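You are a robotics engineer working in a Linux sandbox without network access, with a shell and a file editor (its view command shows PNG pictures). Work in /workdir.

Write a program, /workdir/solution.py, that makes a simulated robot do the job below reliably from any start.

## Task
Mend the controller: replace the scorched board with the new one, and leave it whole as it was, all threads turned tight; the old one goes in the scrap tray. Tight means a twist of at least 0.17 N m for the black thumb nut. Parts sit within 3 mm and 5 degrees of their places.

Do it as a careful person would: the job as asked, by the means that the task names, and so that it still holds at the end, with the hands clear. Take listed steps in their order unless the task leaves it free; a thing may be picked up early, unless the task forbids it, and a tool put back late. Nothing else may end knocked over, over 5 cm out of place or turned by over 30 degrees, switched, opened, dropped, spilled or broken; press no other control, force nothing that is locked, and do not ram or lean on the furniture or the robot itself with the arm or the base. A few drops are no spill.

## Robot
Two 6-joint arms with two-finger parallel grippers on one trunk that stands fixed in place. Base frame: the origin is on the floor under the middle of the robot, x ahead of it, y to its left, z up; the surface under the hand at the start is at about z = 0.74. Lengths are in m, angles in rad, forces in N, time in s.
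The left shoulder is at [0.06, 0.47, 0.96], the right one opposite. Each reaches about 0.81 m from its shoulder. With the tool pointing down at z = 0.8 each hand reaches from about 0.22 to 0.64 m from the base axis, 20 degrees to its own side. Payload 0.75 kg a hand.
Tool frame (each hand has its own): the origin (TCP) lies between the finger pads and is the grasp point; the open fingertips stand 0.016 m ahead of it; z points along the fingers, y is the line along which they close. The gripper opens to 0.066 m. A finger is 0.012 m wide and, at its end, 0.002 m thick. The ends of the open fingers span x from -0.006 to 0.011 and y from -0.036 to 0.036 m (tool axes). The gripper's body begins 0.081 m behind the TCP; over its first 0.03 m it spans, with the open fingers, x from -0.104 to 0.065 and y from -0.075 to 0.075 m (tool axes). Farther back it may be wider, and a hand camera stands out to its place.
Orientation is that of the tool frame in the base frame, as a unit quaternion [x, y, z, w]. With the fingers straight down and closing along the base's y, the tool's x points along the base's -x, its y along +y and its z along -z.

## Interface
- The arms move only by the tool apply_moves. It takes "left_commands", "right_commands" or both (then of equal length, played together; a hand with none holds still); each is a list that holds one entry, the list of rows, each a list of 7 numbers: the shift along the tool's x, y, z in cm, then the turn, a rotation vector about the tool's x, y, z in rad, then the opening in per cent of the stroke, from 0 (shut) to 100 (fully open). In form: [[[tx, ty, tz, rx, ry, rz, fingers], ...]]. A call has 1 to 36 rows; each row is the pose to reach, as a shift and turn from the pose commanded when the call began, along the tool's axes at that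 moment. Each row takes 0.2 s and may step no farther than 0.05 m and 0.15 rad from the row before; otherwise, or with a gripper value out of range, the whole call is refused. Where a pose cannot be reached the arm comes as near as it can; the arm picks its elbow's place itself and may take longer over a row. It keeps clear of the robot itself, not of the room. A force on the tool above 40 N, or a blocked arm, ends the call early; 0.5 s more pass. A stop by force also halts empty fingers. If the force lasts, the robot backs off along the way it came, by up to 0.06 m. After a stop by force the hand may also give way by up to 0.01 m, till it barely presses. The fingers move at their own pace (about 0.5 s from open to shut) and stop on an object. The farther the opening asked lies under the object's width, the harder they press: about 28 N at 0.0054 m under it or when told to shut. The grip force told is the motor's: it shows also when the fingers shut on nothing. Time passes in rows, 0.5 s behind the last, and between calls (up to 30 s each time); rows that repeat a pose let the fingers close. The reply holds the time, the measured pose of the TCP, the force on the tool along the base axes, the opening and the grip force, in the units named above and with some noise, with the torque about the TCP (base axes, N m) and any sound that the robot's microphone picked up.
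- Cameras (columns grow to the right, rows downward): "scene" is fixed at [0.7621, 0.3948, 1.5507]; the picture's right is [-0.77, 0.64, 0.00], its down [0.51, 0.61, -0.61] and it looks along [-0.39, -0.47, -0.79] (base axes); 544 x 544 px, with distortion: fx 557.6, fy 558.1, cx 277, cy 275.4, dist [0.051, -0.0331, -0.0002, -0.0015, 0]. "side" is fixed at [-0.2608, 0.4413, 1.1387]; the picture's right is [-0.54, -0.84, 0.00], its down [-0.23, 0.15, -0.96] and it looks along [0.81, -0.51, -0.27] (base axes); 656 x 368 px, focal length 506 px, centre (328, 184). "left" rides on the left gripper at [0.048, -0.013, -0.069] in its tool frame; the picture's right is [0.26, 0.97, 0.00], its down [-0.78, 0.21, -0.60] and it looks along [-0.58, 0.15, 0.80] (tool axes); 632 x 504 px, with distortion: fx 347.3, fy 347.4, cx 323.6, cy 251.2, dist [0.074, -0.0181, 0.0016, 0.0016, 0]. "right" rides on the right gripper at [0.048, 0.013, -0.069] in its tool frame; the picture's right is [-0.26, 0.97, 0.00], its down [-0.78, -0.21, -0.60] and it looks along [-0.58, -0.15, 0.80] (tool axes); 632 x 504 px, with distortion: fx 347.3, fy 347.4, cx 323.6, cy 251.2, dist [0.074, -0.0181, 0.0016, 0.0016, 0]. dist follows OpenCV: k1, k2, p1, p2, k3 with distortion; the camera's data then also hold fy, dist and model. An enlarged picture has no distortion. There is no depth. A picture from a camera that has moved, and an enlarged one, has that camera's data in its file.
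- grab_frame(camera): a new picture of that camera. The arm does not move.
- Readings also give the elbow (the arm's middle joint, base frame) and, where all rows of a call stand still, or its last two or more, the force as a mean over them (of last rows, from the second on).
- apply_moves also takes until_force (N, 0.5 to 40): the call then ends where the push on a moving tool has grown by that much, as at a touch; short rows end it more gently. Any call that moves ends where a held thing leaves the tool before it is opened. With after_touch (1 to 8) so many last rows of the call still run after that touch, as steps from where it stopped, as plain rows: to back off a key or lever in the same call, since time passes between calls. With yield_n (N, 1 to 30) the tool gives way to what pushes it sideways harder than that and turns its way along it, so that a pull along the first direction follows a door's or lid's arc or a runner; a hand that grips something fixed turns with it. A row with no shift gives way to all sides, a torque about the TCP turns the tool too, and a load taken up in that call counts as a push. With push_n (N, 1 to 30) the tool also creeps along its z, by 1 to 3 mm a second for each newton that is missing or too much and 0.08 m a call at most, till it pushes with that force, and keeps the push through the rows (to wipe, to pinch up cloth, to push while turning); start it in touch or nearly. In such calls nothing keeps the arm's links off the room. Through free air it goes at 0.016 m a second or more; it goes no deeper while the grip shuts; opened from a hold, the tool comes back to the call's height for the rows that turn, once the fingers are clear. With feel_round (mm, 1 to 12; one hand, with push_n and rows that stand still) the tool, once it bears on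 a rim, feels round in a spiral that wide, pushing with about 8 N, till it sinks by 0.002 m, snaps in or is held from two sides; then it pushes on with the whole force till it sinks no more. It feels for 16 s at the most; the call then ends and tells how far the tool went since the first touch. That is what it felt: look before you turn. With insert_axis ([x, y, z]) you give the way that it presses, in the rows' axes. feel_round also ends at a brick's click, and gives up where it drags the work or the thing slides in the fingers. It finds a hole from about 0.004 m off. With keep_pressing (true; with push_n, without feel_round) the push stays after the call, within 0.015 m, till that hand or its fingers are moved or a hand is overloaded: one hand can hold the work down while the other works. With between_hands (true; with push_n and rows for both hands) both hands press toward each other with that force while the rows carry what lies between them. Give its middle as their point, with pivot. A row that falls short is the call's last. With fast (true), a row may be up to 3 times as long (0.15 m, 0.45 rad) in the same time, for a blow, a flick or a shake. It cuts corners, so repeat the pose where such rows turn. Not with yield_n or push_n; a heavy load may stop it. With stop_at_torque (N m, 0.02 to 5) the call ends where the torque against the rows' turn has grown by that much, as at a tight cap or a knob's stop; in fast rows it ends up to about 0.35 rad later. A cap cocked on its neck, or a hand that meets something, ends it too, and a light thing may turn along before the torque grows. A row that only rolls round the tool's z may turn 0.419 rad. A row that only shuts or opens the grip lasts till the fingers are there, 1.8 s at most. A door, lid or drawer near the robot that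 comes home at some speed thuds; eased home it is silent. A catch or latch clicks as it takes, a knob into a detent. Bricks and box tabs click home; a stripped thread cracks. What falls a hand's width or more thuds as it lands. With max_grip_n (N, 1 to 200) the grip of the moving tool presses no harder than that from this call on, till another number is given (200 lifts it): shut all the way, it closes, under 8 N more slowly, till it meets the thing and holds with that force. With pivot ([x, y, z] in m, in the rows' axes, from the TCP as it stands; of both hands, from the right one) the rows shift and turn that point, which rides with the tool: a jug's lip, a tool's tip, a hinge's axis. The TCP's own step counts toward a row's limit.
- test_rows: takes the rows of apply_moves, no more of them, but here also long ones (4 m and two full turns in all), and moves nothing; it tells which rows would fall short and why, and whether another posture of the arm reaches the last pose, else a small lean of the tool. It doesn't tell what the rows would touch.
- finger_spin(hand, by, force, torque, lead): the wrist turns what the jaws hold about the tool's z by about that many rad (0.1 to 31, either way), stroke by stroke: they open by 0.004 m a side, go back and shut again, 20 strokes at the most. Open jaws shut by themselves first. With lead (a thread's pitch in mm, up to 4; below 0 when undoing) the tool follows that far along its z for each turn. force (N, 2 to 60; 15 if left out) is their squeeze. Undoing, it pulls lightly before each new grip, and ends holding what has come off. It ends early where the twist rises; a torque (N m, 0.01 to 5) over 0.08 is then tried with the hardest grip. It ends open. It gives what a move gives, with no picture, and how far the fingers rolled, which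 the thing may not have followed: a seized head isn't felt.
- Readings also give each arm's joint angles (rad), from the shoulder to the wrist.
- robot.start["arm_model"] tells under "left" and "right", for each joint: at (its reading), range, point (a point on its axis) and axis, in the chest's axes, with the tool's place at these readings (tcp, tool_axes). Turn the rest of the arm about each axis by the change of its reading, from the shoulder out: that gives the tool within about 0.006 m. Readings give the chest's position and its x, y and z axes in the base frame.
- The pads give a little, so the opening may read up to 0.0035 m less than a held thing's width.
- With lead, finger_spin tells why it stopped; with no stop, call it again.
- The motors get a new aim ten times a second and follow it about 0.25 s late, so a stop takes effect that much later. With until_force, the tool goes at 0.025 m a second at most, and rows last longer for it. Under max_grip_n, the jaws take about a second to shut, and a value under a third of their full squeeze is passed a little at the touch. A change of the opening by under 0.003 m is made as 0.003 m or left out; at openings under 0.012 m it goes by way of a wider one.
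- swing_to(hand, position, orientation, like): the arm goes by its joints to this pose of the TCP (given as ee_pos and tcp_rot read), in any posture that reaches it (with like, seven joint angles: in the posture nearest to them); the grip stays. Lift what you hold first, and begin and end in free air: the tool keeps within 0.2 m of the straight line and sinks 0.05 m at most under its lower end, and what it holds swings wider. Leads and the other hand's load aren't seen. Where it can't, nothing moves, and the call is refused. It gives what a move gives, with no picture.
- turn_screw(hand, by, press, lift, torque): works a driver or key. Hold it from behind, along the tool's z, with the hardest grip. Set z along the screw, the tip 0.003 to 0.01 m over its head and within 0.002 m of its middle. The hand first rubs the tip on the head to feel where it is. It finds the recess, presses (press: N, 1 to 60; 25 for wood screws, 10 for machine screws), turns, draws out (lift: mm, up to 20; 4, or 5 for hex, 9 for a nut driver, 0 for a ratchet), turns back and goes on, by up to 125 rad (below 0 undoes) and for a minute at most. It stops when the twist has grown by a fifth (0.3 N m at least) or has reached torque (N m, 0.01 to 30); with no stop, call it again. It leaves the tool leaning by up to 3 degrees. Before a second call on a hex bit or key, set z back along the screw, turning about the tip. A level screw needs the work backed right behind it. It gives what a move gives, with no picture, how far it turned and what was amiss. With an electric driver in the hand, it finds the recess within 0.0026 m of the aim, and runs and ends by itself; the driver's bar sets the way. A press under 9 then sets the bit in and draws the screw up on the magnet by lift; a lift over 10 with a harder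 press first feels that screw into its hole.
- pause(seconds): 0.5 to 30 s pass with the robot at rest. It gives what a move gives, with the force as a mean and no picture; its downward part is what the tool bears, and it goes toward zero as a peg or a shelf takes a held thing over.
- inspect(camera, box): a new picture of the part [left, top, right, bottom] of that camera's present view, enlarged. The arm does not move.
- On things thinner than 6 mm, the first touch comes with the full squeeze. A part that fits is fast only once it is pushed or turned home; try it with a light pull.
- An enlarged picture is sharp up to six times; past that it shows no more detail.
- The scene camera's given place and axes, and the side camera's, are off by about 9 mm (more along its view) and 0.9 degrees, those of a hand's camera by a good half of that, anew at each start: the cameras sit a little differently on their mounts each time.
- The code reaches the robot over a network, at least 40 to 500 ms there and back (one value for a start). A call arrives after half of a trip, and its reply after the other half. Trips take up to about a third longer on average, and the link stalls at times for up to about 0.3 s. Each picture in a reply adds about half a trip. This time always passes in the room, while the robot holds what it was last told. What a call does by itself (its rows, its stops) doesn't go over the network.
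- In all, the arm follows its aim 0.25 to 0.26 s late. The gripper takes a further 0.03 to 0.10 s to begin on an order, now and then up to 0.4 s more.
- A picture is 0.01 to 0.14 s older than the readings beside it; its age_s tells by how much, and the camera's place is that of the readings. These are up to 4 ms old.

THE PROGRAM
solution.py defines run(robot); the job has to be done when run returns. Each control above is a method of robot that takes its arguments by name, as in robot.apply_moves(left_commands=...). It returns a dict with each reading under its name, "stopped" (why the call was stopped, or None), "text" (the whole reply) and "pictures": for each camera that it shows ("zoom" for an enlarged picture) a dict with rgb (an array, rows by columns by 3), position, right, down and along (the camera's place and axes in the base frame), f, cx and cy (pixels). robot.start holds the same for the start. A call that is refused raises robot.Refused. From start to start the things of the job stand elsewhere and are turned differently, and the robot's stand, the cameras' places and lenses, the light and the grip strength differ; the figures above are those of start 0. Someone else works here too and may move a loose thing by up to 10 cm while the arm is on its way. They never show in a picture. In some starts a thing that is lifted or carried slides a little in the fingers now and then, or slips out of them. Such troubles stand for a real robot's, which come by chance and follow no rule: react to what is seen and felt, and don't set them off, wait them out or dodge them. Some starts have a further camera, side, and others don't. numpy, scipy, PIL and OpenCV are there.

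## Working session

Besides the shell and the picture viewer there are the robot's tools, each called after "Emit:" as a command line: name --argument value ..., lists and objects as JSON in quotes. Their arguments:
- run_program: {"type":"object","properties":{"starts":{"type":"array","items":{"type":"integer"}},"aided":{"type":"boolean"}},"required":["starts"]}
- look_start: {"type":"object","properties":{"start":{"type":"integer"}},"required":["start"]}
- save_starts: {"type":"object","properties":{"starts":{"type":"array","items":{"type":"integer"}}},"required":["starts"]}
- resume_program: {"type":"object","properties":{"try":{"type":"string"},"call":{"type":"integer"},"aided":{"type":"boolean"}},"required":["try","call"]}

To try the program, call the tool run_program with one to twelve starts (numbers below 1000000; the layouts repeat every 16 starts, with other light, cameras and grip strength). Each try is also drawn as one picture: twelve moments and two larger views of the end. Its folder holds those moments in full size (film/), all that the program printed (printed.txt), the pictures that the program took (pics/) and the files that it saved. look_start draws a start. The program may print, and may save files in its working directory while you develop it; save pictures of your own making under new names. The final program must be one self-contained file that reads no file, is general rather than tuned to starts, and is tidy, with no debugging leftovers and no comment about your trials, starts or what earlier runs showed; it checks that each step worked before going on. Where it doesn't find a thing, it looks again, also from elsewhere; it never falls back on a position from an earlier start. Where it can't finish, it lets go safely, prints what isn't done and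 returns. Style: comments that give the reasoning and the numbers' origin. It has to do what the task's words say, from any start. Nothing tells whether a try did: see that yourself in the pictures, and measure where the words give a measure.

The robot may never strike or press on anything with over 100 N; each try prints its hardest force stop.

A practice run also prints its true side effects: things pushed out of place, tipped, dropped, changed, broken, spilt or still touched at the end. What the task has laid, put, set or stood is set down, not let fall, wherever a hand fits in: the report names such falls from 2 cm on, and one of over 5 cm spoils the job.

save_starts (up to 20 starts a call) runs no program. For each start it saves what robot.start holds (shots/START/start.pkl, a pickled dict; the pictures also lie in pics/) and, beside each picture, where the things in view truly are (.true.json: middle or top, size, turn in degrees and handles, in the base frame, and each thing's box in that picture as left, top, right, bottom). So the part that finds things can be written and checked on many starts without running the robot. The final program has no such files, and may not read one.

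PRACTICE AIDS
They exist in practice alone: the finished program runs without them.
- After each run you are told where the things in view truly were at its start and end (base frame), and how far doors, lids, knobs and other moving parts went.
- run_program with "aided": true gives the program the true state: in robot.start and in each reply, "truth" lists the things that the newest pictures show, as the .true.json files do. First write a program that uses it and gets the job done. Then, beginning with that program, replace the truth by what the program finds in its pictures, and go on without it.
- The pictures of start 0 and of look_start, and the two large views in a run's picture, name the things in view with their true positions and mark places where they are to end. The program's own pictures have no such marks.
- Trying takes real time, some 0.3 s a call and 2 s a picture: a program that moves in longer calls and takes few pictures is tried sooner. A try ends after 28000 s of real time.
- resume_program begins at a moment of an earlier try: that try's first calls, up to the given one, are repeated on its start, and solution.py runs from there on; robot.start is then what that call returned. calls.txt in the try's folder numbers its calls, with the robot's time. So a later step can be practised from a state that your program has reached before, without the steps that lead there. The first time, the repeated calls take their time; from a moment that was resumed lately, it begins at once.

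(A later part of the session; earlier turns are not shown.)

```bash
cd /workdir; cat src/d_arm.py src/e_world.py src/f_cell.py
```

```text
# ---------------------------------------------------------------------------
# Moving: soft joints with friction, whose readings are some degrees off.
# ---------------------------------------------------------------------------

STROKE = 0.066
JOINTS = [0, 1, 3, 4, 5, 6]         # the third of the seven readings is a dummy
JITTER = np.array([1.2, 1.5, 2, 3, 3, 3]) * 1e-3    # chance error of a joint's resting place
STIFFNESS = np.array([200, 265, 350, 65, 90, 22])   # N m / rad: motor torque over the lag
ELBOW_STRAIGHT = np.arctan2(0.06, 0.30)             # the upper arm is cranked by 0.06 m
DOWN = np.diag([-1.0, 1.0, -1.0])   # fingers down, closing along y


class Upset(Exception):
    """A step didn't go as meant. It may be tried again after a fresh look."""


class Trouble(Exception):
    """A step didn't work, and trying again is no use."""


def hand_down(place, heading=0.0, lean=0.0, flipped=False):
    """A tool's pose. The fingers point down, or lean their tips toward the heading, and close
    across it. The camera trails behind them, unless the hand is flipped."""
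    return pose(place, rot(EZ * heading) @ rot(-EY * lean) @ DOWN @ rot(EZ * np.pi * flipped))


def gap(a, b):
    """The twist, in base axes and about a's origin, that takes pose a to pose b."""
    return np.r_[b[:3, 3] - a[:3, 3], rotvec(b[:3, :3] @ a[:3, :3].T)]


class Chain:
    """An arm's kinematics, from the model that the robot gives."""

    def __init__(self, model, chest):
        self.rest = np.array(model["at"])[JOINTS]
        self.limits = np.array(model["range"])[JOINTS]
        self.points = np.array(model["point"])[JOINTS] + chest
        self.axes = unit(np.array(model["axis"])[JOINTS])
        u, _, v = np.linalg.svd(np.array(model["tool_axes"]).T)
        self.tool = pose(np.array(model["tcp"]) + chest, u @ v)
        self.shoulder, elbow, wrist = self.points[[1, 2, 4]]
        self.span = norm(elbow - self.shoulder) + norm(wrist - elbow)
        self.wrist = carry(inv(self.tool), wrist)

    def unfold(self, angles):
        """The tool's pose, and each joint's point and axis."""
        link, points, axes = np.eye(4), [], []
        for point, axis, turn in zip(self.points, self.axes, angles - self.rest):
            points.append(carry(link, point))
            axes.append(link[:3, :3] @ axis)
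            spin = rot(axis * turn)
            link = link @ pose(point - spin @ point, spin)
        return link @ self.tool, np.array(points), np.array(axes)

    def forward(self, angles):
        return self.unfold(angles)[0]

    def rates(self, angles):
        tool, points, axes = self.unfold(angles)
        return tool, np.vstack([np.cross(axes, tool[:3, 3] - points).T, axes.T])

    def solve(self, target, seed):
        """The angles nearest to the seed for a pose, or the nearest that the elbow allows."""
        angles = np.array(seed, float)
        for _ in range(40):
            tool, rates = self.rates(angles)
            step = np.linalg.solve(rates.T @ rates + 1e-6 * np.eye(6), rates.T @ gap(tool, target))
            before = angles
            angles = angles + step / max(1, np.abs(step).max() / 0.4)
            angles[2] = max(angles[2], ELBOW_STRAIGHT + 0.02)
            if np.abs(angles - before).max() < 1e-6:
                break
        return angles


class Arm:
    """Takes a hand to true poses.

    The estimator supplies what the readings are off by (`error`: six joint offsets and a
    shift). Friction lets each joint stop short of its aim on either side, by up to 0.02 rad
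    at the shoulder, which is 12 mm at the hand. So every row aims beyond its goal by that
    play, joint by joint, and the play is learnt from where the joints come to rest.
    """

    def __init__(self, robot, name, estimate):
        self.robot, self.name, self.estimate = robot, name, estimate
        self.side = 1 if name == "left" else -1
        self.chain = Chain(robot.start["arm_model"][name], np.array(robot.start["chest position"]))
        self.take(robot.start)
        self.aim = self.chain.forward(self.angles)
        self.opening = self.width
        self.load = 0.0
        self.heard = ""
        self.play = np.c_[np.zeros(6), np.ones(6)]
        self.play_doubt = np.array([np.diag([0.005, 0.25]) ** 2] * 6)

    def take(self, reply):
        self.reply = reply
        self.read = pose(reply[self.name + "_ee_pos"],
                         Rotation.from_quat(reply[self.name + "_tcp_rot"]).as_matrix())
        self.angles = self.refined(np.array(reply[self.name + "_joint angles"])[JOINTS], self.read)
        self.width = reply[self.name + "_width"]
        self.force = np.array(reply.get(self.name + "_mean force", reply[self.name + "_contact_force"]))
        self.torque = np.array(reply[self.name + "_moment"]) @ self.read[:3, 2]

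    def refined(self, angles, read):
        """Joint angles refined by a pose that was read, each weighed by its noise: 0.12 mm
        and 1.2 mrad for the pose, 0.6 mrad for an angle."""
        tool, rates = self.chain.rates(angles)
        noise = rates @ rates.T * 0.6e-3 ** 2 + spread(0.12 * MM, 1.2e-3)
        return angles + 0.6e-3 ** 2 * rates.T @ np.linalg.solve(noise, gap(tool, read))

    @property
    def error(self):
        return self.estimate[self.name]

    def pose_at(self, angles, error=None):
        error = self.error if error is None else error
        return pose(error[6:]) @ self.chain.forward(angles + error[:6])

    @property
    def pose(self):
        return self.pose_at(self.angles)

    def angles_for(self, target, seed=None):
        """The readings at a true pose, elbow up, and with the wrist's roll within its range."""
        if seed is None:
            way = carry(target, self.chain.wrist) - self.chain.shoulder
            seed = np.array([-self.side * np.arctan2(way[1], way[0]), 0.4, 1.3, 0, 1.4, 0])
            seed[5] = rotvec(inv(self.chain.forward(seed)) @ target)[2]
        angles = self.chain.solve(pose(-self.error[6:]) @ target, seed + self.error[:6]) - self.error[:6]
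        angles[5] = wrap(angles[5])
        return angles

    def ease(self, target):
        """How far (m) a pose lies within reach. An angle to spare counts 0.1 m a radian, be it
        to a joint's limit or to the straight wrist, where two joints would fight."""
        spare = self.chain.span - norm(carry(target, self.chain.wrist) - self.chain.shoulder)
        if spare < 0:
            return spare
        angles = self.angles_for(target)
        low, high = self.chain.limits.T
        return min(spare, 0.1 * min(*(angles - low), *(high - angles), angles[4] - 0.15))

    def usual_play(self, angles):
        """Half the play of each joint; the shoulder's grows with the arm's overhang."""
        overhang = norm((self.chain.unfold(angles)[1][4] - self.chain.shoulder)[:2])
        return np.array([0.002, 0.004 + 0.028 * overhang, 0.005, 0.0015, 0.003, 0.0015])

    def lead(self, angles, force):
        """How far the aims have to lead the joints for the hand to exert a force."""
        return self.chain.rates(angles)[1][:3].T @ force / STIFFNESS

    def call(self, rows, **options):
        """Plays rows of twists from the present aim; tells whether they ran to their end."""
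        fingers = float(np.clip(100 * self.opening / STROKE, 0, 100))
        rows = [[*(row * np.array([100, 100, 100, 1, 1, 1])).round(5).tolist(), fingers] for row in rows]
        self.take(self.robot.apply_moves(**{self.name + "_commands": [rows]}, **options))
        self.heard += "".join(line for line in self.reply["text"].splitlines() if "heard" in line)
        if self.reply["stopped"]:
            # After a stop the robot aims at where the hand is.
            self.aim = self.chain.forward(self.angles + self.play[:, 0])
            self.play_doubt[:, 0, 0] += 0.008 ** 2
        return not self.reply["stopped"]

    def send(self, aims, opening=None, **options):
        """Plays joint aims as rows, with rows put in where a step would be too long."""
        self.opening = self.opening if opening is None else opening
        poses, last = [], self.aim
        for aim in np.clip(aims, *(self.chain.limits + (0.01, -0.01)).T):
            step = to_twist(inv(last) @ self.chain.forward(aim))
            count = int(max(norm(step[:3]) / 0.045, norm(step[3:]) / 0.14)) + 1
            poses += [last @ from_twist(step * (k + 1) / count) for k in range(count)]
            last = poses[-1]
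        while poses:
            turned = np.cumsum([norm(gap(a, b)[3:]) for a, b in zip([self.aim] + poses, poses)])
            count = min(36, int(np.sum(turned < 3.0)))
            if not self.call([to_twist(inv(self.aim) @ p) for p in poses[:count]], **options):
                raise Upset(f"the {self.name} hand was {self.reply['stopped']}")
            self.aim, poses = poses[count - 1], poses[count:]

    def roll(self, by, opening=None, step=0.41, **options):
        """Sets the fingers, and then turns the last joint alone, so that the others stay where
        their friction holds them. Tells whether the turn ran to its end, or to a torque."""
        count = int(abs(by) / step) + 1
        shares = np.arange(1, count + 1) / count
        if opening is not None:
            self.opening, shares = opening, np.r_[0, 0, shares]
        done = self.call([np.r_[np.zeros(5), by * share] for share in shares], **options)
        if done:
            self.aim = self.aim @ flat(0, 0, 0, by)
        elif "torque" not in self.reply["stopped"]:
            raise Upset(f"the {self.name} hand was {self.reply['stopped']}")
        return done

    def path(self, target, step=0.035, start=None):
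        """Readings along a straight line. The turn follows the joints, so the roll can't wrap."""
        start = self.angles if start is None else start
        origin, goal = self.pose_at(start), self.angles_for(target)
        count = int(max(norm(gap(origin, target)[:3]) / step, np.abs(goal - start).max() / 0.11)) + 1
        angles = []
        for share in np.arange(1, count) / count:
            seed = start + share * (goal - start)
            place = origin[:3, 3] + share * (target[:3, 3] - origin[:3, 3])
            angles.append(self.angles_for(pose(place, self.pose_at(seed)[:3, :3]), seed))
        return np.array(angles + [goal])

    def follow(self, path, opening=None, free=True, relax=True):
        """One pass along a path of readings. In free air it also teaches the play."""
        start = self.angles
        steps = np.diff(np.vstack([start, path]), axis=0)
        half = self.usual_play(path[-1])
        ways = np.sign(steps) * (np.abs(path[-1] - start) + np.abs(steps) > 0.06 * half)
        bearing = np.array([self.lead(angles, EZ * self.load) for angles in path])
        middle, reach = self.play[:, 0] + bearing, self.play[:, 1] * half
        # Take up the play first, so that all joints set off together. At the end let the aim
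        # back to the middle of the play, where the joints don't creep on.
        aims = [start + middle[0] + 0.8 * ways[0] * reach, *(path + middle + ways * reach)]
        aims += [aims[-1]] * 2 + [path[-1] + middle[-1]] * relax
        self.send(aims, opening)
        self.play_doubt[:, 0, 0] += (0.0005 + 0.006 * min(np.abs(path[-1] - start)[:3].max(), 1)) ** 2
        for j in range(6) if free else ():
            way, moved = ways[-1, j], self.angles[j] - start[j]
            if len(path) < 3 and abs(moved) > 0.001:
                way = np.sign(moved)
            if way:
                lead = way * max(way * aims[-1][j], way * aims[-2][j]) - self.angles[j] - bearing[-1, j]
                rates, doubt = np.array([1, way * half[j]]), self.play_doubt[j]
                gain = doubt @ rates / (rates @ doubt @ rates + JITTER[j] ** 2)
                self.play[j] += gain * (lead - rates @ self.play[j])
                self.play[j, 1] = np.clip(self.play[j, 1], 0.4, 1.8)
                self.play_doubt[j] = doubt - np.outer(gain, rates @ doubt) + np.diag([0, 0.02]) ** 2

    def miss(self, target):
        """A turn counts by what it does 3 cm from the fingertips; height matters least."""
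        miss = gap(self.pose, target)
        return max(norm(miss[:3] * (1, 1, 0.6)), 0.03 * norm(miss[3:]))

    def move(self, target, within=0.01, opening=None, tries=5):
        """Goes straight to a true pose in free air, and corrects until it is that near (m)."""
        for attempt in range(tries):
            if self.miss(target) < within and (attempt or opening is None):
                break
            self.follow(self.path(target), opening)

    def ease_to(self, target, relax=True):
        """One slow pass toward a pose, where the hand may meet something on the way."""
        self.follow(self.path(target, 0.003), free=False, relax=relax)

    def press(self, force, at=None):
        """Pushes straight down (N), over and above the joints' friction, or stops pushing."""
        angles = self.angles if at is None else self.angles_for(at, self.angles)
        lead = self.lead(angles, -EZ * force)
        friction = np.tanh(lead / 0.002) * self.play[:, 1] * self.usual_play(angles)
        last, aim = self.chain.solve(self.aim, self.angles), angles + self.play[:, 0] + lead + friction
        self.send([last + (aim - last) * min(k / 3, 1) for k in range(1, 7)])

    def wiggle(self, sway, turn, axes):
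        """Sways the fingertips along two level axes (m each) and twists them (rad), each at its
        own pace, about the present aim. The wrist alone does it, as it has the least friction."""
        middle = self.chain.solve(self.aim, self.angles)
        rates = self.chain.rates(self.angles)[1][np.ix_([0, 1, 5], [3, 4, 5])]
        beats = np.sin(2 * np.pi * np.arange(1, 25)[:, None] * np.array([4, 3, 5]) / 24)
        twists = np.c_[(beats[:, :2] * sway) @ axes[:2, :2].T, beats[:, 2] * turn]
        self.send(middle + np.pad(np.linalg.solve(rates, twists.T).T, ((0, 0), (3, 0))))

    def grip(self, opening, force=200):
        """Sets the fingers; 200 N lifts the limit on their squeeze."""
        self.send([self.chain.solve(self.aim, self.angles)] * 4, opening, max_grip_n=force)

# ---------------------------------------------------------------------------
# Knowing: one Kalman filter for the arms' errors and the places of the things.
# ---------------------------------------------------------------------------

class Estimate:
    """Named blocks of unknowns with a joint covariance.

    A thing that stands on the bench has x, y and yaw. Seeing it gives six numbers, so the
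    other three, and every further look, go to correct the arm that carries the camera.
    """

    def __init__(self):
        self.value, self.doubt, self.slots = np.zeros(0), np.zeros((0, 0)), {}

    def set(self, name, value, spread):
        if name not in self.slots:
            self.slots[name] = np.arange(len(value)) + len(self.value)
            self.value = np.r_[self.value, value]
            self.doubt = np.pad(self.doubt, (0, len(value)))
        slots = self.slots[name]
        self.value[slots] = value
        self.doubt[slots], self.doubt[:, slots] = 0, 0
        self.loosen(name, spread)

    def loosen(self, name, spread):
        self.doubt[self.slots[name], self.slots[name]] += np.square(spread)

    def __getitem__(self, name):
        return self.value[self.slots[name]]

    def __contains__(self, name):
        return name in self.slots

    def linearise(self, names, model):
        """A modelled pose, and its rates (in its own axes) over all unknowns."""
        expected = model(*(self[name] for name in names))
        rates = np.zeros((6, len(self.value)))
        for slot in np.concatenate([self.slots[name] for name in names]):
            nudged = self.value.copy()
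            nudged[slot] += 1e-5
            rates[:, slot] = to_twist(inv(expected) @ model(*(nudged[self.slots[n]] for n in names))) / 1e-5
        return expected, rates

    def expect(self, names, model):
        expected, rates = self.linearise(names, model)
        return expected, rates @ self.doubt @ rates.T

    def update(self, names, model, seen, noise):
        """Takes in a measured pose; repeated, since the first guess may be degrees off."""
        before = self.value.copy()
        for _ in range(3):
            expected, rates = self.linearise(names, model)
            gain = self.doubt @ rates.T @ np.linalg.inv(rates @ self.doubt @ rates.T + noise)
            self.value = before + gain @ (to_twist(inv(expected) @ seen) + rates @ (self.value - before))
        self.doubt = self.doubt - gain @ rates @ self.doubt
        self.doubt = (self.doubt + self.doubt.T) / 2



def on_bench(place):
    x, y, yaw = place
    return flat(x, y, BENCH, yaw)


class Thing:
    """A loose thing: its model, the colours to find it by, and its place on the bench."""

    def __init__(self, name, estimate, shape, marks, size, least, roughness=1.0):
        self.name, self.estimate = name, estimate
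        self.shape, self.marks = shape, marks
        self.size = np.array(size) * MM     # half length, half width, height
        self.least = least                  # edge points that a search has to confirm
        self.roughness = roughness          # how much worse than usual its model is
        self.weight = 0.0                   # N; left out where the arm doesn't notice it
        self.stands = False
        self.lost = False                   # it fell, or wasn't seen where it should be

    @property
    def pose(self):
        return on_bench(self.estimate[self.name])

    def put(self, at, doubt):
        self.estimate.set(self.name, [at[0, 3], at[1, 3], yaw_of(at)], [doubt, doubt, 8 * doubt])
        self.stands = True

    def stirred(self, by):
        self.estimate.loosen(self.name, [by, by, 10 * by])

    def block(self, margin=0.0):
        x, y, top = self.size + margin
        return np.array([(-x, -y, 0), (x, y, top)])


def block_points(low, high, step=0.02):
    """Points on the faces of a block."""
    axes = [np.linspace(a, b, int((b - a) / step) + 2) for a, b in zip(low, high)]
    grid = np.stack(np.meshgrid(*axes), -1).reshape(-1, 3)
    return grid[np.any((grid == low) | (grid == high), axis=1)]


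class Hand(Arm):
    """An arm with its camera, and what it holds."""

    def __init__(self, robot, name, estimate):
        super().__init__(robot, name, estimate)
        # The joints are degrees off, but so that the fingertips are only "some millimetres" off.
        estimate.set(name, np.zeros(9), np.r_[np.array([1.6, 1.6, 1.6, 2.8, 2.8, 2.2]) * DEG, [3 * MM] * 3])
        usual = hand_down((0.38, 0.1 * self.side, BENCH + 0.12))
        angles = self.angles_for(usual)
        estimate.update([name], lambda error: self.pose_at(angles, error), usual, spread((0.006, 0.006, 0.004), 1))
        self.mount = inv(self.read) @ Picture(robot.start["pictures"][name]).told
        self.eye = inv(self.mount)          # the tool's pose in the camera
        self.last_look, self.knows_fingers = self.angles, False
        self.hold(None, None)
        # Rail, small camera, large camera, motor and wrist, in mm and the tool's axes.
        camera = -13 * self.side
        self.body = np.vstack([block_points(*block) for block in MM * np.array([
            [(-34, -75, -110), (34, 75, -81)], [(34, camera - 14, -92), (68, camera + 14, -60)],
            [(-116, -33, -160), (-45, 33, -92)], [(-45, -28, -150), (28, 28, -110)],
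            [(-28, -28, -215), (28, 28, -150)]])])

    def hold(self, thing, grasp):
        """Notes what the fingers have taken, and its pose in the tool."""
        self.held, self.grasp, self.first_grasp = thing, grasp, grasp
        self.load = thing.weight if thing else 0.0
        if thing:
            thing.stands = False

    def finger_points(self, opening):
        half = opening / 2 / MM
        return np.vstack([block_points(*block) for block in MM * np.array([
            [(-8, -half - 9, -4), (13, half + 9, 16)], [(-17, -half - 21, -29), (18, half + 21, -4)],
            [(-24, -half - 27, -81), (24, half + 27, -29)]])])

    def photo(self):
        """A picture, with the readings it was taken at and the solids that block its view."""
        picture = Picture(self.robot.grab_frame(camera=self.name)["pictures"][self.name])
        for _ in range(2):
            self.angles = self.refined(self.angles, picture.told @ inv(self.mount))
        picture.hand, picture.angles = self, self.angles
        picture.fingers = Shape().join(finger_shape(self.width), self.eye).solids
        # The arm's errors change with its posture, so what is known of them fades as it moves.
        way = min(np.abs(self.angles - self.last_look).max(), 1.5)
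        self.estimate.loosen(self.name, np.r_[[(0.02 + 0.1 * way) * DEG] * 6, [(0.2 + 0.5 * way) * MM] * 3])
        self.last_look = self.angles
        return picture

    def find_fingers(self):
        """The camera sits some millimetres off its told place; the fingers' outline shows where."""
        picture = self.photo()
        shape, told, fits = finger_shape(self.width), inv(self.mount), []
        shape.solids = []
        for nearer in np.arange(-18, 19, 3) * MM:
            guess = pose(EZ * nearer) @ told
            shift = Trace(picture, shape, guess).slide(60, 3)[1] / picture.f * 0.085
            fits.append(Fit(picture, shape, told, spread(0.01, 0.005), begin=pose((*shift, 0)) @ guess,
                            reach=10))
        best = max(fits, key=lambda fit: fit.merit)
        if best.share > 0.8:
            self.eye = best.seen
        return best.share > 0.8

    def camera(self, angles, error=None):
        return self.pose_at(angles, error) @ inv(self.eye)

    def check_grasp(self, picture=None):
        """Measures how the held thing lies in the fingers, where it may have slid."""
        picture = picture or self.photo()
        # Flat jaws fix a thing across them; along them it may shift and swivel.
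        to_thing = inv(self.first_grasp)
        turn = np.kron(np.eye(2), to_thing[:3, :3])
        turn[:3, 3:] = np.cross(to_thing[:3, 3], to_thing[:3, :3].T).T
        doubt = turn @ spread(np.array([2.5, 0.7, 2.5]) * MM, np.array([0.015, 0.06, 0.015])) @ turn.T
        shape = self.held.shape
        fit = Fit(picture, shape, self.eye @ self.first_grasp, doubt, picture.fingers, begin=self.eye @ self.grasp)
        if fit.share < 0.7:
            guesses = [self.eye @ pose((0, 0, 0.01 + slid), rot(EY * swivel)) @ pose((0, 0, -0.01)) @ self.grasp
                       for slid in (-0.003, 0, 0.003, 0.006) for swivel in np.arange(-20, 21, 5) * DEG]
            other = seek(picture, shape, guesses, 0.006, doubt, picture.fingers)
            fit = other if other and other.merit > fit.merit else fit
        print('  grasp', self.held.name, '%.2f/%d' % (fit.share, fit.count), tw(inv(self.eye) @ fit.seen @ inv(self.first_grasp)), 'w', self.width); shot(picture, fit, 'grasp')  #dbg
        if fit.share < 0.45:
            raise Upset(f"the {self.held.name} isn't seen in the fingers")
        self.grasp = inv(self.eye) @ fit.seen


STAND_FRONT = 0.185     # the robot's own stand overhangs the bench up to here


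class Chart:
    """Which part of the bench is bare, and how high things stand on the rest."""

    CELL = 0.004
    X, Y = np.arange(0.0, 0.9, CELL), np.arange(-0.7, 0.7, CELL)

    def __init__(self):
        x, y = np.meshgrid(self.X, self.Y, indexing="ij")
        self.places = np.dstack([x, y, np.full(x.shape, BENCH)])
        self.plain, self.rough = np.zeros(x.shape, bool), np.zeros(x.shape, bool)
        self.bare, self.unknown = np.zeros(x.shape, bool), np.full(x.shape, 0.28, np.float32)

    def cells(self, points):
        index = np.round((points[:, :2] - (self.X[0], self.Y[0])) / self.CELL).astype(int)
        return tuple(np.clip(index, 0, np.array(self.bare.shape) - 1).T)

    def footprint(self, thing, margin, at=None):
        (x0, y0, _), (x1, y1, _) = thing.block(margin)
        corners = carry(thing.pose if at is None else at, [(x0, y0, 0), (x1, y0, 0), (x1, y1, 0), (x0, y1, 0)])
        outline = np.array(self.cells(corners)[::-1], np.int32).T
        return cv2.fillConvexPoly(np.zeros(self.bare.shape, np.uint8), outline, 1) > 0

    def depth_in(self, area):
        return cv2.distanceTransform(area.astype(np.uint8), cv2.DIST_L2, 5) * self.CELL

    def add(self, picture, things):
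        """Notes where a picture shows smooth grey, and where it shows anything else."""
        view = inv(picture.hand.camera(picture.angles))
        known = Shape()
        for thing in things:
            known.solids.append(half_spaces(carry(view @ thing.pose, block_points(*thing.block(0.008), 1))))
        # The fingers are bulkier near the camera than their model, so follow their dark.
        fingers = blind_spots(picture, picture.fingers) > 0.5
        _, blobs = cv2.connectedComponents((fingers | (picture.colours["dark"] > 0.5)).astype(np.uint8))
        blind = cv2.dilate(np.isin(blobs, np.unique(blobs[fingers])).astype(np.uint8), np.ones((13, 13)))
        blind = (blind > 0) | (blind_spots(picture, known.solids) > 0)
        # Lines, such as the bench's edge, stand out against the grain; soft shadows don't.
        level = np.log(picture.tones[..., 0] + 10)
        lines = np.abs(cv2.GaussianBlur(level, (0, 0), 1.2) - cv2.GaussianBlur(level, (0, 0), 2.5))
        grey = picture.colours["grey"] > 0.5
        odd = ~grey | (lines > max(0.008, 7 * np.median(lines[grey & ~blind])))
        points = carry(view, self.places)
        pixels = picture.project(points)
        shown = picture.holds(pixels, 6) & (points[..., 2] > 0.05) & (np.linalg.norm(points, axis=2) < 0.6)
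        shown &= picture.sample(pixels, blind.astype(np.float32)) == 0
        odd = picture.sample(pixels, cv2.dilate(odd.astype(np.float32), np.ones((3, 3)))) > 0.5
        self.plain |= shown & ~odd
        self.rough |= shown & odd
        # The floor and the leaflet are grey too. Bench is only what joins the things' places
        # by a way 3 cm wide, with no line across it.
        feet = np.any([self.footprint(thing, 0.012) for thing in things], axis=0)
        near = np.any([self.footprint(thing, 0.025) for thing in things], axis=0)
        self.plain |= near
        self.rough &= ~feet
        ground = self.plain & ~self.rough
        _, parts = cv2.connectedComponents((self.depth_in(ground) > 0.015).astype(np.uint8))
        core = np.isin(parts, np.unique(parts[feet])) & (parts > 0)
        # Widening it and narrowing it again fills specks of grain and slivers not seen.
        self.bare = self.depth_in(self.depth_in(~core) < 0.045) > 0.03
        self.bare &= (self.depth_in(~(self.bare & ground)) < 0.009) & (self.places[..., 0] > STAND_FRONT)
        # Whatever else stands there is taken to rise as steeply as the leaflet, and as high.
        self.unknown = np.minimum(2 * self.depth_in(~self.bare), 0.28)

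    def heights(self, things):
        result = self.unknown.copy()
        for thing in things:
            area = self.footprint(thing, 0.008)
            result[area] = np.maximum(result[area], thing.size[2])
        return result

    def room(self, heights, points, may_touch=False):
        """How far the lowest of the points is above what lies beneath it."""
        under = heights[self.cells(points)]
        room = points[:, 2] - BENCH - under
        return np.min(room[under > 0] if may_touch else room, initial=1.0)
```

```bash
cd /workdir; cat src/a_geo.py src/b_vis.py
```

```text
from functools import cached_property

import cv2
import numpy as np
from scipy.spatial import ConvexHull
from scipy.spatial.transform import Rotation

MM = 1e-3
DEG = np.pi / 180
EX, EY, EZ = np.eye(3)


# ---------------------------------------------------------------------------
# Poses: 4 x 4 matrices; a twist is a shift (m) and a rotation vector (rad).
# ---------------------------------------------------------------------------

def rot(vector):
    return cv2.Rodrigues(np.asarray(vector, float))[0]


def rotvec(matrix):
    return Rotation.from_matrix(matrix[:3, :3]).as_rotvec()


def pose(place=(0, 0, 0), turn=np.eye(3)):
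    result = np.eye(4)
    result[:3, :3], result[:3, 3] = turn, place
    return result


def flat(x, y, z, yaw=0.0):
    return pose((x, y, z), rot(EZ * yaw))


def raised(p, height):
    return pose(EZ * height) @ p


def inv(p):
    return pose(-p[:3, :3].T @ p[:3, 3], p[:3, :3].T)


def carry(p, points):
    return np.asarray(points, float) @ p[:3, :3].T + p[:3, 3]


def from_twist(twist):
    return pose(twist[:3], rot(twist[3:]))


def to_twist(p):
    return np.r_[p[:3, 3], rotvec(p)]


def yaw_of(p):
    return np.arctan2(p[1, 0], p[0, 0])


def wrap(angle):
    return (angle + np.pi) % (2 * np.pi) - np.pi


def norm(vector):
    return float(np.linalg.norm(vector))


def unit(vectors):
    vectors = np.asarray(vectors, float)
    return vectors / np.maximum(np.linalg.norm(vectors, axis=-1, keepdims=True), 1e-12)


# ---------------------------------------------------------------------------
# Seeing: the edges of a part's model are laid onto the edges in a picture.
# ---------------------------------------------------------------------------

class Picture:
    """A picture freed of distortion, with the camera's pose as the robot tells it."""

    def __init__(self, data):
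        self.f = np.array([data["f"], data.get("fy", data["f"])], float)
        self.c = np.array([data["cx"], data["cy"]], float)
        rgb = np.ascontiguousarray(data["rgb"], np.uint8)
        if np.any(data.get("dist", 0)):
            lens = np.array([[self.f[0], 0, self.c[0]], [0, self.f[1], self.c[1]], [0, 0, 1]])
            u, v = cv2.initUndistortRectifyMap(lens, np.array(data["dist"], float), None, lens,
                                               rgb.shape[1::-1], cv2.CV_32FC1)
            rows = np.flatnonzero(((v >= 0) & (v <= rgb.shape[0] - 1)).all(1))
            columns = np.flatnonzero(((u >= 0) & (u <= rgb.shape[1] - 1)).all(0))
            filled = np.ix_(rows, columns)
            rgb = cv2.remap(rgb, u[filled], v[filled], cv2.INTER_CUBIC,
                            borderMode=cv2.BORDER_REPLICATE)
            self.c -= columns[0], rows[0]
        self.rgb = rgb
        self.size = np.array(rgb.shape[1::-1])
        u, _, v = np.linalg.svd(np.array([data["right"], data["down"], data["along"]], float).T)
        self.told = pose(data["position"], u @ v)
        # Brightness and two colour differences. The colours count double, since the pale
        # green hood differs from the grey bench in little else.
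        r, g, b = np.moveaxis(rgb.astype(np.float32), 2, 0)
        level = 180 / max(np.percentile(g, 75), 60)
        grey = cv2.GaussianBlur((r + 2 * g + b) / 4, (0, 0), 0.7)
        tints = [cv2.GaussianBlur(t, (0, 0), 1.2) for t in (2 * g - r - b, r - b)]
        self.tones = (np.dstack([grey, *tints]) * level).astype(np.float32)
        self.answers = {}

    def project(self, points):
        """Pixels of points given in the camera's axes."""
        return points[..., :2] / np.maximum(points[..., 2:], 1e-3) * self.f + self.c

    def rays(self, pixels):
        pixels = np.asarray(pixels, float)
        return np.concatenate([(pixels - self.c) / self.f, np.ones(pixels.shape[:-1] + (1,))], -1)

    def holds(self, pixels, margin=3):
        return np.all((pixels >= margin) & (pixels <= self.size - 1 - margin), axis=-1)

    def sample(self, pixels, image=None):
        image = self.tones if image is None else image
        where = np.ascontiguousarray(pixels, np.float32).reshape(len(pixels), -1, 2)
        values = cv2.remap(image, where, None, cv2.INTER_LINEAR, borderMode=cv2.BORDER_REPLICATE)
        return values.reshape(pixels.shape[:-1] + image.shape[2:])

    def edge_maps(self, cell):
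        """Coarse maps, one for each of 16 directions, of how well a step runs that way.

        Maps 0 to 15 want it lighter ahead, 16 to 23 take either sign. The mean over the
        directions is taken off, so that clutter such as print earns nothing.
        """
        if cell not in self.answers:
            smooth = cv2.GaussianBlur(self.tones, (0, 0), 0.3 * cell)
            dx, dy = (cv2.Sobel(smooth, cv2.CV_32F, *way) / 8 for way in ((1, 0), (0, 1)))
            whole = np.sum(dx ** 2 + dy ** 2, 2) + 1e-6
            block = np.ones((cell + 1, cell + 1), np.uint8)
            signed, plain = [None] * 16, []
            for k in range(8):
                change = dx * np.float32(np.cos(k * np.pi / 8)) + dy * np.float32(np.sin(k * np.pi / 8))
                power = np.sum(change ** 2, 2)
                worth = (power / whole) ** 4 * power / (power + 2.5 ** 2)
                for slot, side in ((k, change[..., 0] > 0), (k + 8, change[..., 0] <= 0)):
                    signed[slot] = cv2.dilate(worth * side, block)[::cell, ::cell]
                plain.append(np.maximum(signed[k], signed[k + 8]))
            signed, plain = np.array(signed), np.array(plain)
            self.answers[cell] = np.concatenate([signed - signed.mean(0), plain - plain.mean(0)])
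        return self.answers[cell]

    @cached_property
    def colours(self):
        """Maps from 0 to 1 of a few colours. Most of the lighter half of a picture is the
        grey bench, so that serves as the white balance."""
        rgb = cv2.GaussianBlur(self.rgb.astype(np.float32), (0, 0), 1.5) + 1
        rgb /= np.median(rgb[rgb[..., 1] >= 0.6 * np.percentile(rgb[..., 1], 90)], axis=0)
        r, g, b = np.moveaxis(rgb, 2, 0)
        light = rgb.mean(2)
        green, yellow = (g - (r + b) / 2) / light, ((r + g) / 2 - b) / light
        tint = np.hypot(green, 0.5 * yellow)
        return {"dark": ramp(light, 0.7, 0.5) * ramp(tint, 0.25, 0.15),
                "sage": ramp(green, 0.02, 0.045) * ramp(tint, 0.22, 0.14) * ramp(light, 0.35, 0.5),
                "green": ramp((g - r) / light, 0.12, 0.25) * ramp(green, 0.1, 0.18),
                "yellow": ramp(yellow, 0.08, 0.2) * ramp((r - g) / light, -0.02, 0.02),
                "grey": ramp(tint, 0.055, 0.035) * ramp(light, 0.5, 0.65)}


def ramp(values, nothing, full):
    return np.clip((values - nothing) / (full - nothing), 0, 1)


def half_spaces(corners):
    return np.unique(ConvexHull(corners).equations.round(7), axis=0)


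def hidden(solids, eye, points, slack=0.4 * MM):
    """Which points lie behind any of the convex solids, seen from the eye."""
    result = np.zeros(len(points), bool)
    way = points - eye
    for planes in solids:
        room = -(planes[:, :3] @ eye + planes[:, 3] + slack)
        rate = way @ planes[:, :3].T
        cross = room / np.where(np.abs(rate) < 1e-12, 1e-12, rate)
        enter = np.where(rate < 0, cross, 0).max(1)
        leave = np.where(rate >= 0, cross, 1).min(1)
        result |= np.maximum(enter, 0) < np.minimum(leave, 1)
    return result


class Shape:
    """Points on the edges of a rigid part, and the solids that may hide them. Given in mm.

    A tone says whether a piece is darker (-1) or lighter (+1) than what lies behind it.
    """

    def __init__(self):
        self.rows, self.posts, self.solids = np.zeros((0, 15)), [], []

    def add(self, points, tangent, face, other_face, tone, weight, mark=False):
        """An edge between two faces, or (mark) the border of a patch on the first of them."""
        rows = np.empty((len(points), 15))
        rows[:, :3], rows[:, 3:6] = np.asarray(points) * MM, unit(tangent)
        rows[:, 6:9], rows[:, 9:12], rows[:, 12:] = face, other_face, (tone, weight, mark)
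        self.rows = np.vstack([self.rows, rows])

    def line(self, a, b, face, other_face, tone=0, weight=1.0, step=3.0, mark=False, trim=1.0):
        a, b = np.array(a, float), np.array(b, float)
        length = norm(b - a)
        trim = min(trim / length, 0.3)
        count = max(2, int(length / step + 0.37))
        share = trim + (1 - 2 * trim) * (np.arange(count)[:, None] + 0.5) / count
        self.add(a + share * (b - a), b - a, face, other_face, tone, weight, mark)

    def box(self, low, high, tone=0, weight=1.0, step=3.0, trim=1.0, skip=(), upright=1.0):
        """A block, without the edges of the faces in skip; upright weighs its upright edges."""
        ends = np.array([low, high], float)
        self.hull([(x, y, z) for x in ends[:, 0] for y in ends[:, 1] for z in ends[:, 2]])
        for k in np.flatnonzero(weight * np.array([1, 1, upright])):
            i, j = (k + 1) % 3, (k + 2) % 3
            for m in (0, 1):
                for n in (0, 1):
                    if "-+"[m] + "xyz"[i] not in skip and "-+"[n] + "xyz"[j] not in skip:
                        span = ends.copy()
                        span[:, i], span[:, j] = ends[m, i], ends[n, j]
                        self.line(*span, np.eye(3)[i] * (2 * m - 1), np.eye(3)[j] * (2 * n - 1),
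                                  tone, weight * (upright if k == 2 else 1), step, trim=trim)

    def hull(self, corners):
        self.solids.append(half_spaces(np.array(corners, float) * MM))

    def ring(self, centre, radius, face=EZ, tone=0, weight=1.0, count=24, mark=False):
        """The rim of a round face, or (mark) a round patch."""
        first = unit(np.cross(face, EX if abs(face[0]) < 0.9 else EY))
        angle = np.arange(count)[:, None] * 2 * np.pi / count
        out = np.cos(angle) * first + np.sin(angle) * np.cross(face, first)
        points = np.array(centre) + radius * out
        if weight:
            self.add(points, np.cross(face, out), face, out, tone, weight, mark)
        return points

    def post(self, x, y, radius, bottom, top, tone=0, weight=1.0, rims=(1, 1), step=2.0):
        """An upright cylinder; its outline depends on where it is seen from."""
        self.hull(np.vstack([self.ring((x, y, bottom), radius, -EZ, tone, weight * rims[0]),
                             self.ring((x, y, top), radius, EZ, tone, weight * rims[1])])[::2])
        count = max(2, int((top - bottom) / step + 0.37))
        heights = bottom + (top - bottom) * (np.arange(count) + 1) / (count + 1)
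        if weight:
            self.posts += [(x * MM, y * MM, z * MM, radius * MM, tone, weight) for z in heights]

    def join(self, other, at=np.eye(4), edges=True):
        if edges:
            rows = other.rows.copy()
            rows[:, :3] = carry(at, rows[:, :3])
            for k in (3, 6, 9):
                rows[:, k:k + 3] = rows[:, k:k + 3] @ at[:3, :3].T
            self.rows = np.vstack([self.rows, rows])
            self.posts += [(*carry(at, p[:3]), *p[3:]) for p in other.posts]
        self.solids += [planes @ inv(at) for planes in other.solids]
        return self

    def edges(self, eye):
        """Per point: place, tangent, the way out of the piece, tone, weight, facing the eye."""
        place, tangent, face, other = (self.rows[:, k:k + 3] for k in (0, 3, 6, 9))
        tone, weight, mark = self.rows[:, 12], self.rows[:, 13], self.rows[:, 14] > 0
        sight = unit(eye - place)
        first, second = np.sum(sight * face, 1), np.sum(sight * other, 1)
        facing = np.where(mark, first > 0.2, np.maximum(first, second) > 0.03)
        outline = mark | (np.minimum(first, second) < 0)
        # A crease beside a face seen edge-on would be mixed up with the outline next to it.
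        facing &= outline | (np.minimum(first, second) > 0.1)
        out = np.where(mark[:, None], other, face + other)
        parts = [place, tangent, out, tone * outline, weight * np.where(outline, 1, 0.5), facing]
        if self.posts:
            posts = np.array(self.posts)
            way = (eye - posts[:, :3]) * (1, 1, 0)
            cos = np.minimum(posts[:, 3:4] / np.linalg.norm(way, axis=1, keepdims=True), 1)
            for side in (-1, 1):
                out = cos * unit(way) + side * np.sqrt(1 - cos ** 2) * np.cross(EZ, unit(way))
                steep = np.abs(unit(eye - posts[:, :3])[:, 2]) < 0.97
                more = [posts[:, :3] + posts[:, 3:4] * out, np.tile(EZ, (len(posts), 1)), out,
                        posts[:, 4], posts[:, 5], steep]
                parts = [np.concatenate(pair) for pair in zip(parts, more)]
        return parts


class Trace:
    """The edge points of a shape that show in a picture, given the shape's pose in the camera."""

    def __init__(self, picture, shape, seen, screens=()):
        self.picture = picture
        eye = inv(seen)[:3, 3]
        place, tangent, out, tone, weight, keep = shape.edges(eye)
        points = carry(seen, place)
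        keep = keep & (points[:, 2] > 0.02) & picture.holds(picture.project(points))
        keep[keep] = ~hidden(shape.solids, eye, place[keep])
        keep[keep] = ~hidden(screens, np.zeros(3), points[keep], -0.7 * MM)
        self.index = np.flatnonzero(keep)
        self.place, self.tone, self.weight = place[keep], tone[keep], weight[keep]
        self.pixels = picture.project(points[keep])
        self.along = unit(picture.project(carry(seen, self.place + tangent[keep] * 1e-4)) - self.pixels)
        normal = self.along[:, ::-1] * (1, -1)
        outward = picture.project(carry(seen, self.place + out[keep] * 1e-4)) - self.pixels
        self.normal = normal * np.where(np.sum(normal * outward, 1) < 0, -1, 1)[:, None]

    def steps(self, reach):
        """The strength of the picture's step at each pixel across each edge point."""
        across = np.arange(-reach - 1.5, reach + 2)
        grid = (self.pixels[:, None, None] + across[:, None, None] * self.normal[:, None, None]
                + np.array([-2, 0, 2])[:, None] * self.along[:, None, None])
        change = np.diff(self.picture.sample(grid).mean(2), axis=1)
        size = np.linalg.norm(change, axis=2)
        return np.where(change[:, :, 0] * self.tone[:, None] > 0, 0, size)

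    def match(self, reach):
        """How far across each point the likeliest edge lies (px), and how clear it is (0 to 1)."""
        size = self.steps(reach)
        middle = size[:, 1:-1]
        offset = np.arange(-reach, reach + 1)
        peak = (middle >= size[:, :-2]) & (middle > size[:, 2:])
        merit = peak * middle / (middle + 8) * np.exp(-(offset / reach) ** 2)
        best, row = merit.argmax(1), np.arange(len(size))
        a, b, c = size[row, best], size[row, best + 1], size[row, best + 2]
        shift = offset[best] + np.clip(0.5 * (a - c) / np.minimum(a - 2 * b + c, -1e-6), -0.5, 0.5)
        return shift, (merit[row, best] > 0) * b ** 2 / (b ** 2 + 3.0 ** 2)

    def slide(self, reach, cell):
        """The shift in the picture, within reach pixels, that lays most points on edges."""
        maps = self.picture.edge_maps(cell)
        span = int(np.ceil(reach / cell))
        total = np.zeros((2 * span + 1, 2 * span + 1), np.float32)
        way = np.round(np.arctan2(self.normal[:, 1], self.normal[:, 0]) * 8 / np.pi).astype(int)
        slot = np.where(self.tone == 0, 16 + way % 8, (way + 8 * (self.tone > 0)) % 16)
        spots = np.round(self.pixels / cell).astype(int) - span
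        for k, (u, v), weight in zip(slot, spots, self.weight):
            part = maps[k, max(v, 0):v + 2 * span + 1, max(u, 0):u + 2 * span + 1]
            total[max(-v, 0):, max(-u, 0):][:part.shape[0], :part.shape[1]] += weight * part
        v, u = np.unravel_index(total.argmax(), total.shape)
        return total[v, u], (np.array([u, v]) - span) * cell


def spread(shift, turn):
    """A pose's covariance from its spreads along and about the axes (one number, or three)."""
    return np.diag(np.r_[np.ones(3) * shift, np.ones(3) * turn] ** 2)


class Fit:
    """A shape's pose in a picture's camera, refined on the edges.

    The guess counts as a measurement too, with the given covariance in the shape's own axes:
    that settles whatever the visible edges leave open.
    """

    def __init__(self, picture, shape, guess, doubt, screens=(), begin=None, reach=6):
        self.picture = picture
        self.seen = guess if begin is None else begin
        firmness = np.linalg.inv(doubt)
        self.count, self.share, self.doubt = 0, 0.0, doubt
        for width in [reach, reach, (reach + 3) // 2, 3, 3, 2, 2]:
            self.trace = trace = Trace(picture, shape, self.seen, screens)
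            if len(trace.place) < 12:
                self.count, self.share = 0, 0.0
                break
            shift, clear = trace.match(width)
            rates = self.rates(trace)
            back = to_twist(inv(self.seen) @ guess)
            step = np.zeros(6)
            for scale in (0.6, 0.35, 0.25):
                # Neighbouring points share their errors, so each counts as good to 1 px only.
                weight = clear * trace.weight / (1 + ((shift - rates @ step) / (scale * width)) ** 2) ** 2
                self.doubt = np.linalg.inv(rates.T @ (rates * weight[:, None]) + firmness)
                step = self.doubt @ (rates.T @ (weight * shift) + firmness @ back)
            self.seen = self.seen @ from_twist(step)
            self.hits = (np.abs(shift - rates @ step) < 0.9) & (clear > 0.3)
            self.count = int(self.hits.sum())
            self.share = float(np.average(self.hits, weights=trace.weight))

    def rates(self, trace):
        """Pixels across each edge point for each part of a twist of the shape."""
        points = carry(self.seen, trace.place)
        push = trace.normal * self.picture.f / points[:, 2:]
        push = np.c_[push, -np.sum(push * points[:, :2], 1) / points[:, 2]] @ self.seen[:3, :3]
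        return np.c_[push, np.cross(trace.place, push)]

    @property
    def merit(self):
        return self.count * self.share


def ladder(reach, step):
    """Up to seven values, a step apart, that cover a reach either side of zero."""
    count = min(round(reach / step), 3)
    return np.arange(-count, count + 1) * step


def slid(picture, shape, guess, slack, doubt, screens):
    """A guess slid across the view, by slack (m) at most, to where its edges fit best, and a score."""
    trace = Trace(picture, shape, guess, screens)
    if len(trace.place) < 12:
        return -np.inf, guess
    middle = trace.place.mean(0)
    reach = slack * picture.f[0] / carry(guess, middle)[2]
    score, shift = trace.slide(reach, 2 if reach < 40 else 3)
    # The covariance tells whether the part has more likely shifted or the camera swung.
    goal, twist = picture.project(carry(guess, middle)) + shift, np.zeros(6)
    for _ in range(2):
        spots = np.array([picture.project(carry(guess @ from_twist(twist + nudge), middle))
                          for nudge in np.vstack([np.zeros(6), 1e-5 * np.eye(6)])])
        rates = (spots[1:] - spots[0]).T / 1e-5
        twist = twist + doubt @ rates.T @ np.linalg.solve(rates @ doubt @ rates.T, goal - spots[0])
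    return score / np.sqrt(trace.weight.sum()), guess @ from_twist(twist)


def seek(picture, shape, guesses, slack, doubt, screens=(), keep=3):
    """The best fit near any of the guesses, which may be off across the view by slack (m)."""
    found = [slid(picture, shape, guess, slack, doubt, screens) for guess in guesses]
    if slack > 0.01:
        # A part that has slid that far shows other faces, so the best few slide again.
        found.sort(key=lambda item: -item[0])
        found = [slid(picture, shape, guess, slack / 3, doubt, screens) for _, guess in found[:3 * keep]]
    found.sort(key=lambda item: -item[0])
    return max((Fit(picture, shape, guess, doubt, screens) for _, guess in found[:keep]), key=lambda fit: fit.merit)


def blind_spots(picture, screens):
    """The pixels that the screens cover."""
    grid = np.stack(np.meshgrid(*(np.arange(2, size, 4) for size in picture.size)), -1)
    covered = hidden(screens, np.zeros(3), picture.rays(grid.reshape(-1, 2)), -1.5 * MM)
    return cv2.resize(covered.reshape(grid.shape[:2]).astype(np.float32), tuple(picture.size))


def scan(picture, camera, marks, places, yaws, screens=()):
    """The likeliest few of the given places and yaws for a thing that stands on the bench.

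    Its marks are points (mm), listed under the colour that they should show. Each colour has
    to be there; a mark out of sight counts as half met.
    """
    blind, view = blind_spots(picture, screens), inv(camera)
    feet = carry(view, places).astype(np.float32)
    scores = np.ones((len(yaws), len(places)))
    for colour, points in marks.items():
        image = (picture.colours[colour] * (1 - blind) + 0.5 * blind).astype(np.float32)
        for row, yaw in enumerate(yaws):
            offsets = np.array(points) * MM @ (view[:3, :3] @ rot(EZ * yaw)).T
            pixels = picture.project(feet[:, None] + offsets.astype(np.float32))
            scores[row] *= np.where(picture.holds(pixels), picture.sample(pixels, image), 0.5).mean(1)
    scores **= 1 / len(marks)
    found = []
    while len(found) < 4 and scores.max() > 0.6:
        row, column = np.unravel_index(scores.argmax(), scores.shape)
        found.append(flat(*places[column], yaws[row]))
        scores[np.ix_(np.abs(np.sin(yaws - yaws[row])) < 0.3,
                      np.linalg.norm(places - places[column], axis=1) < 0.025)] = 0
    return found
```

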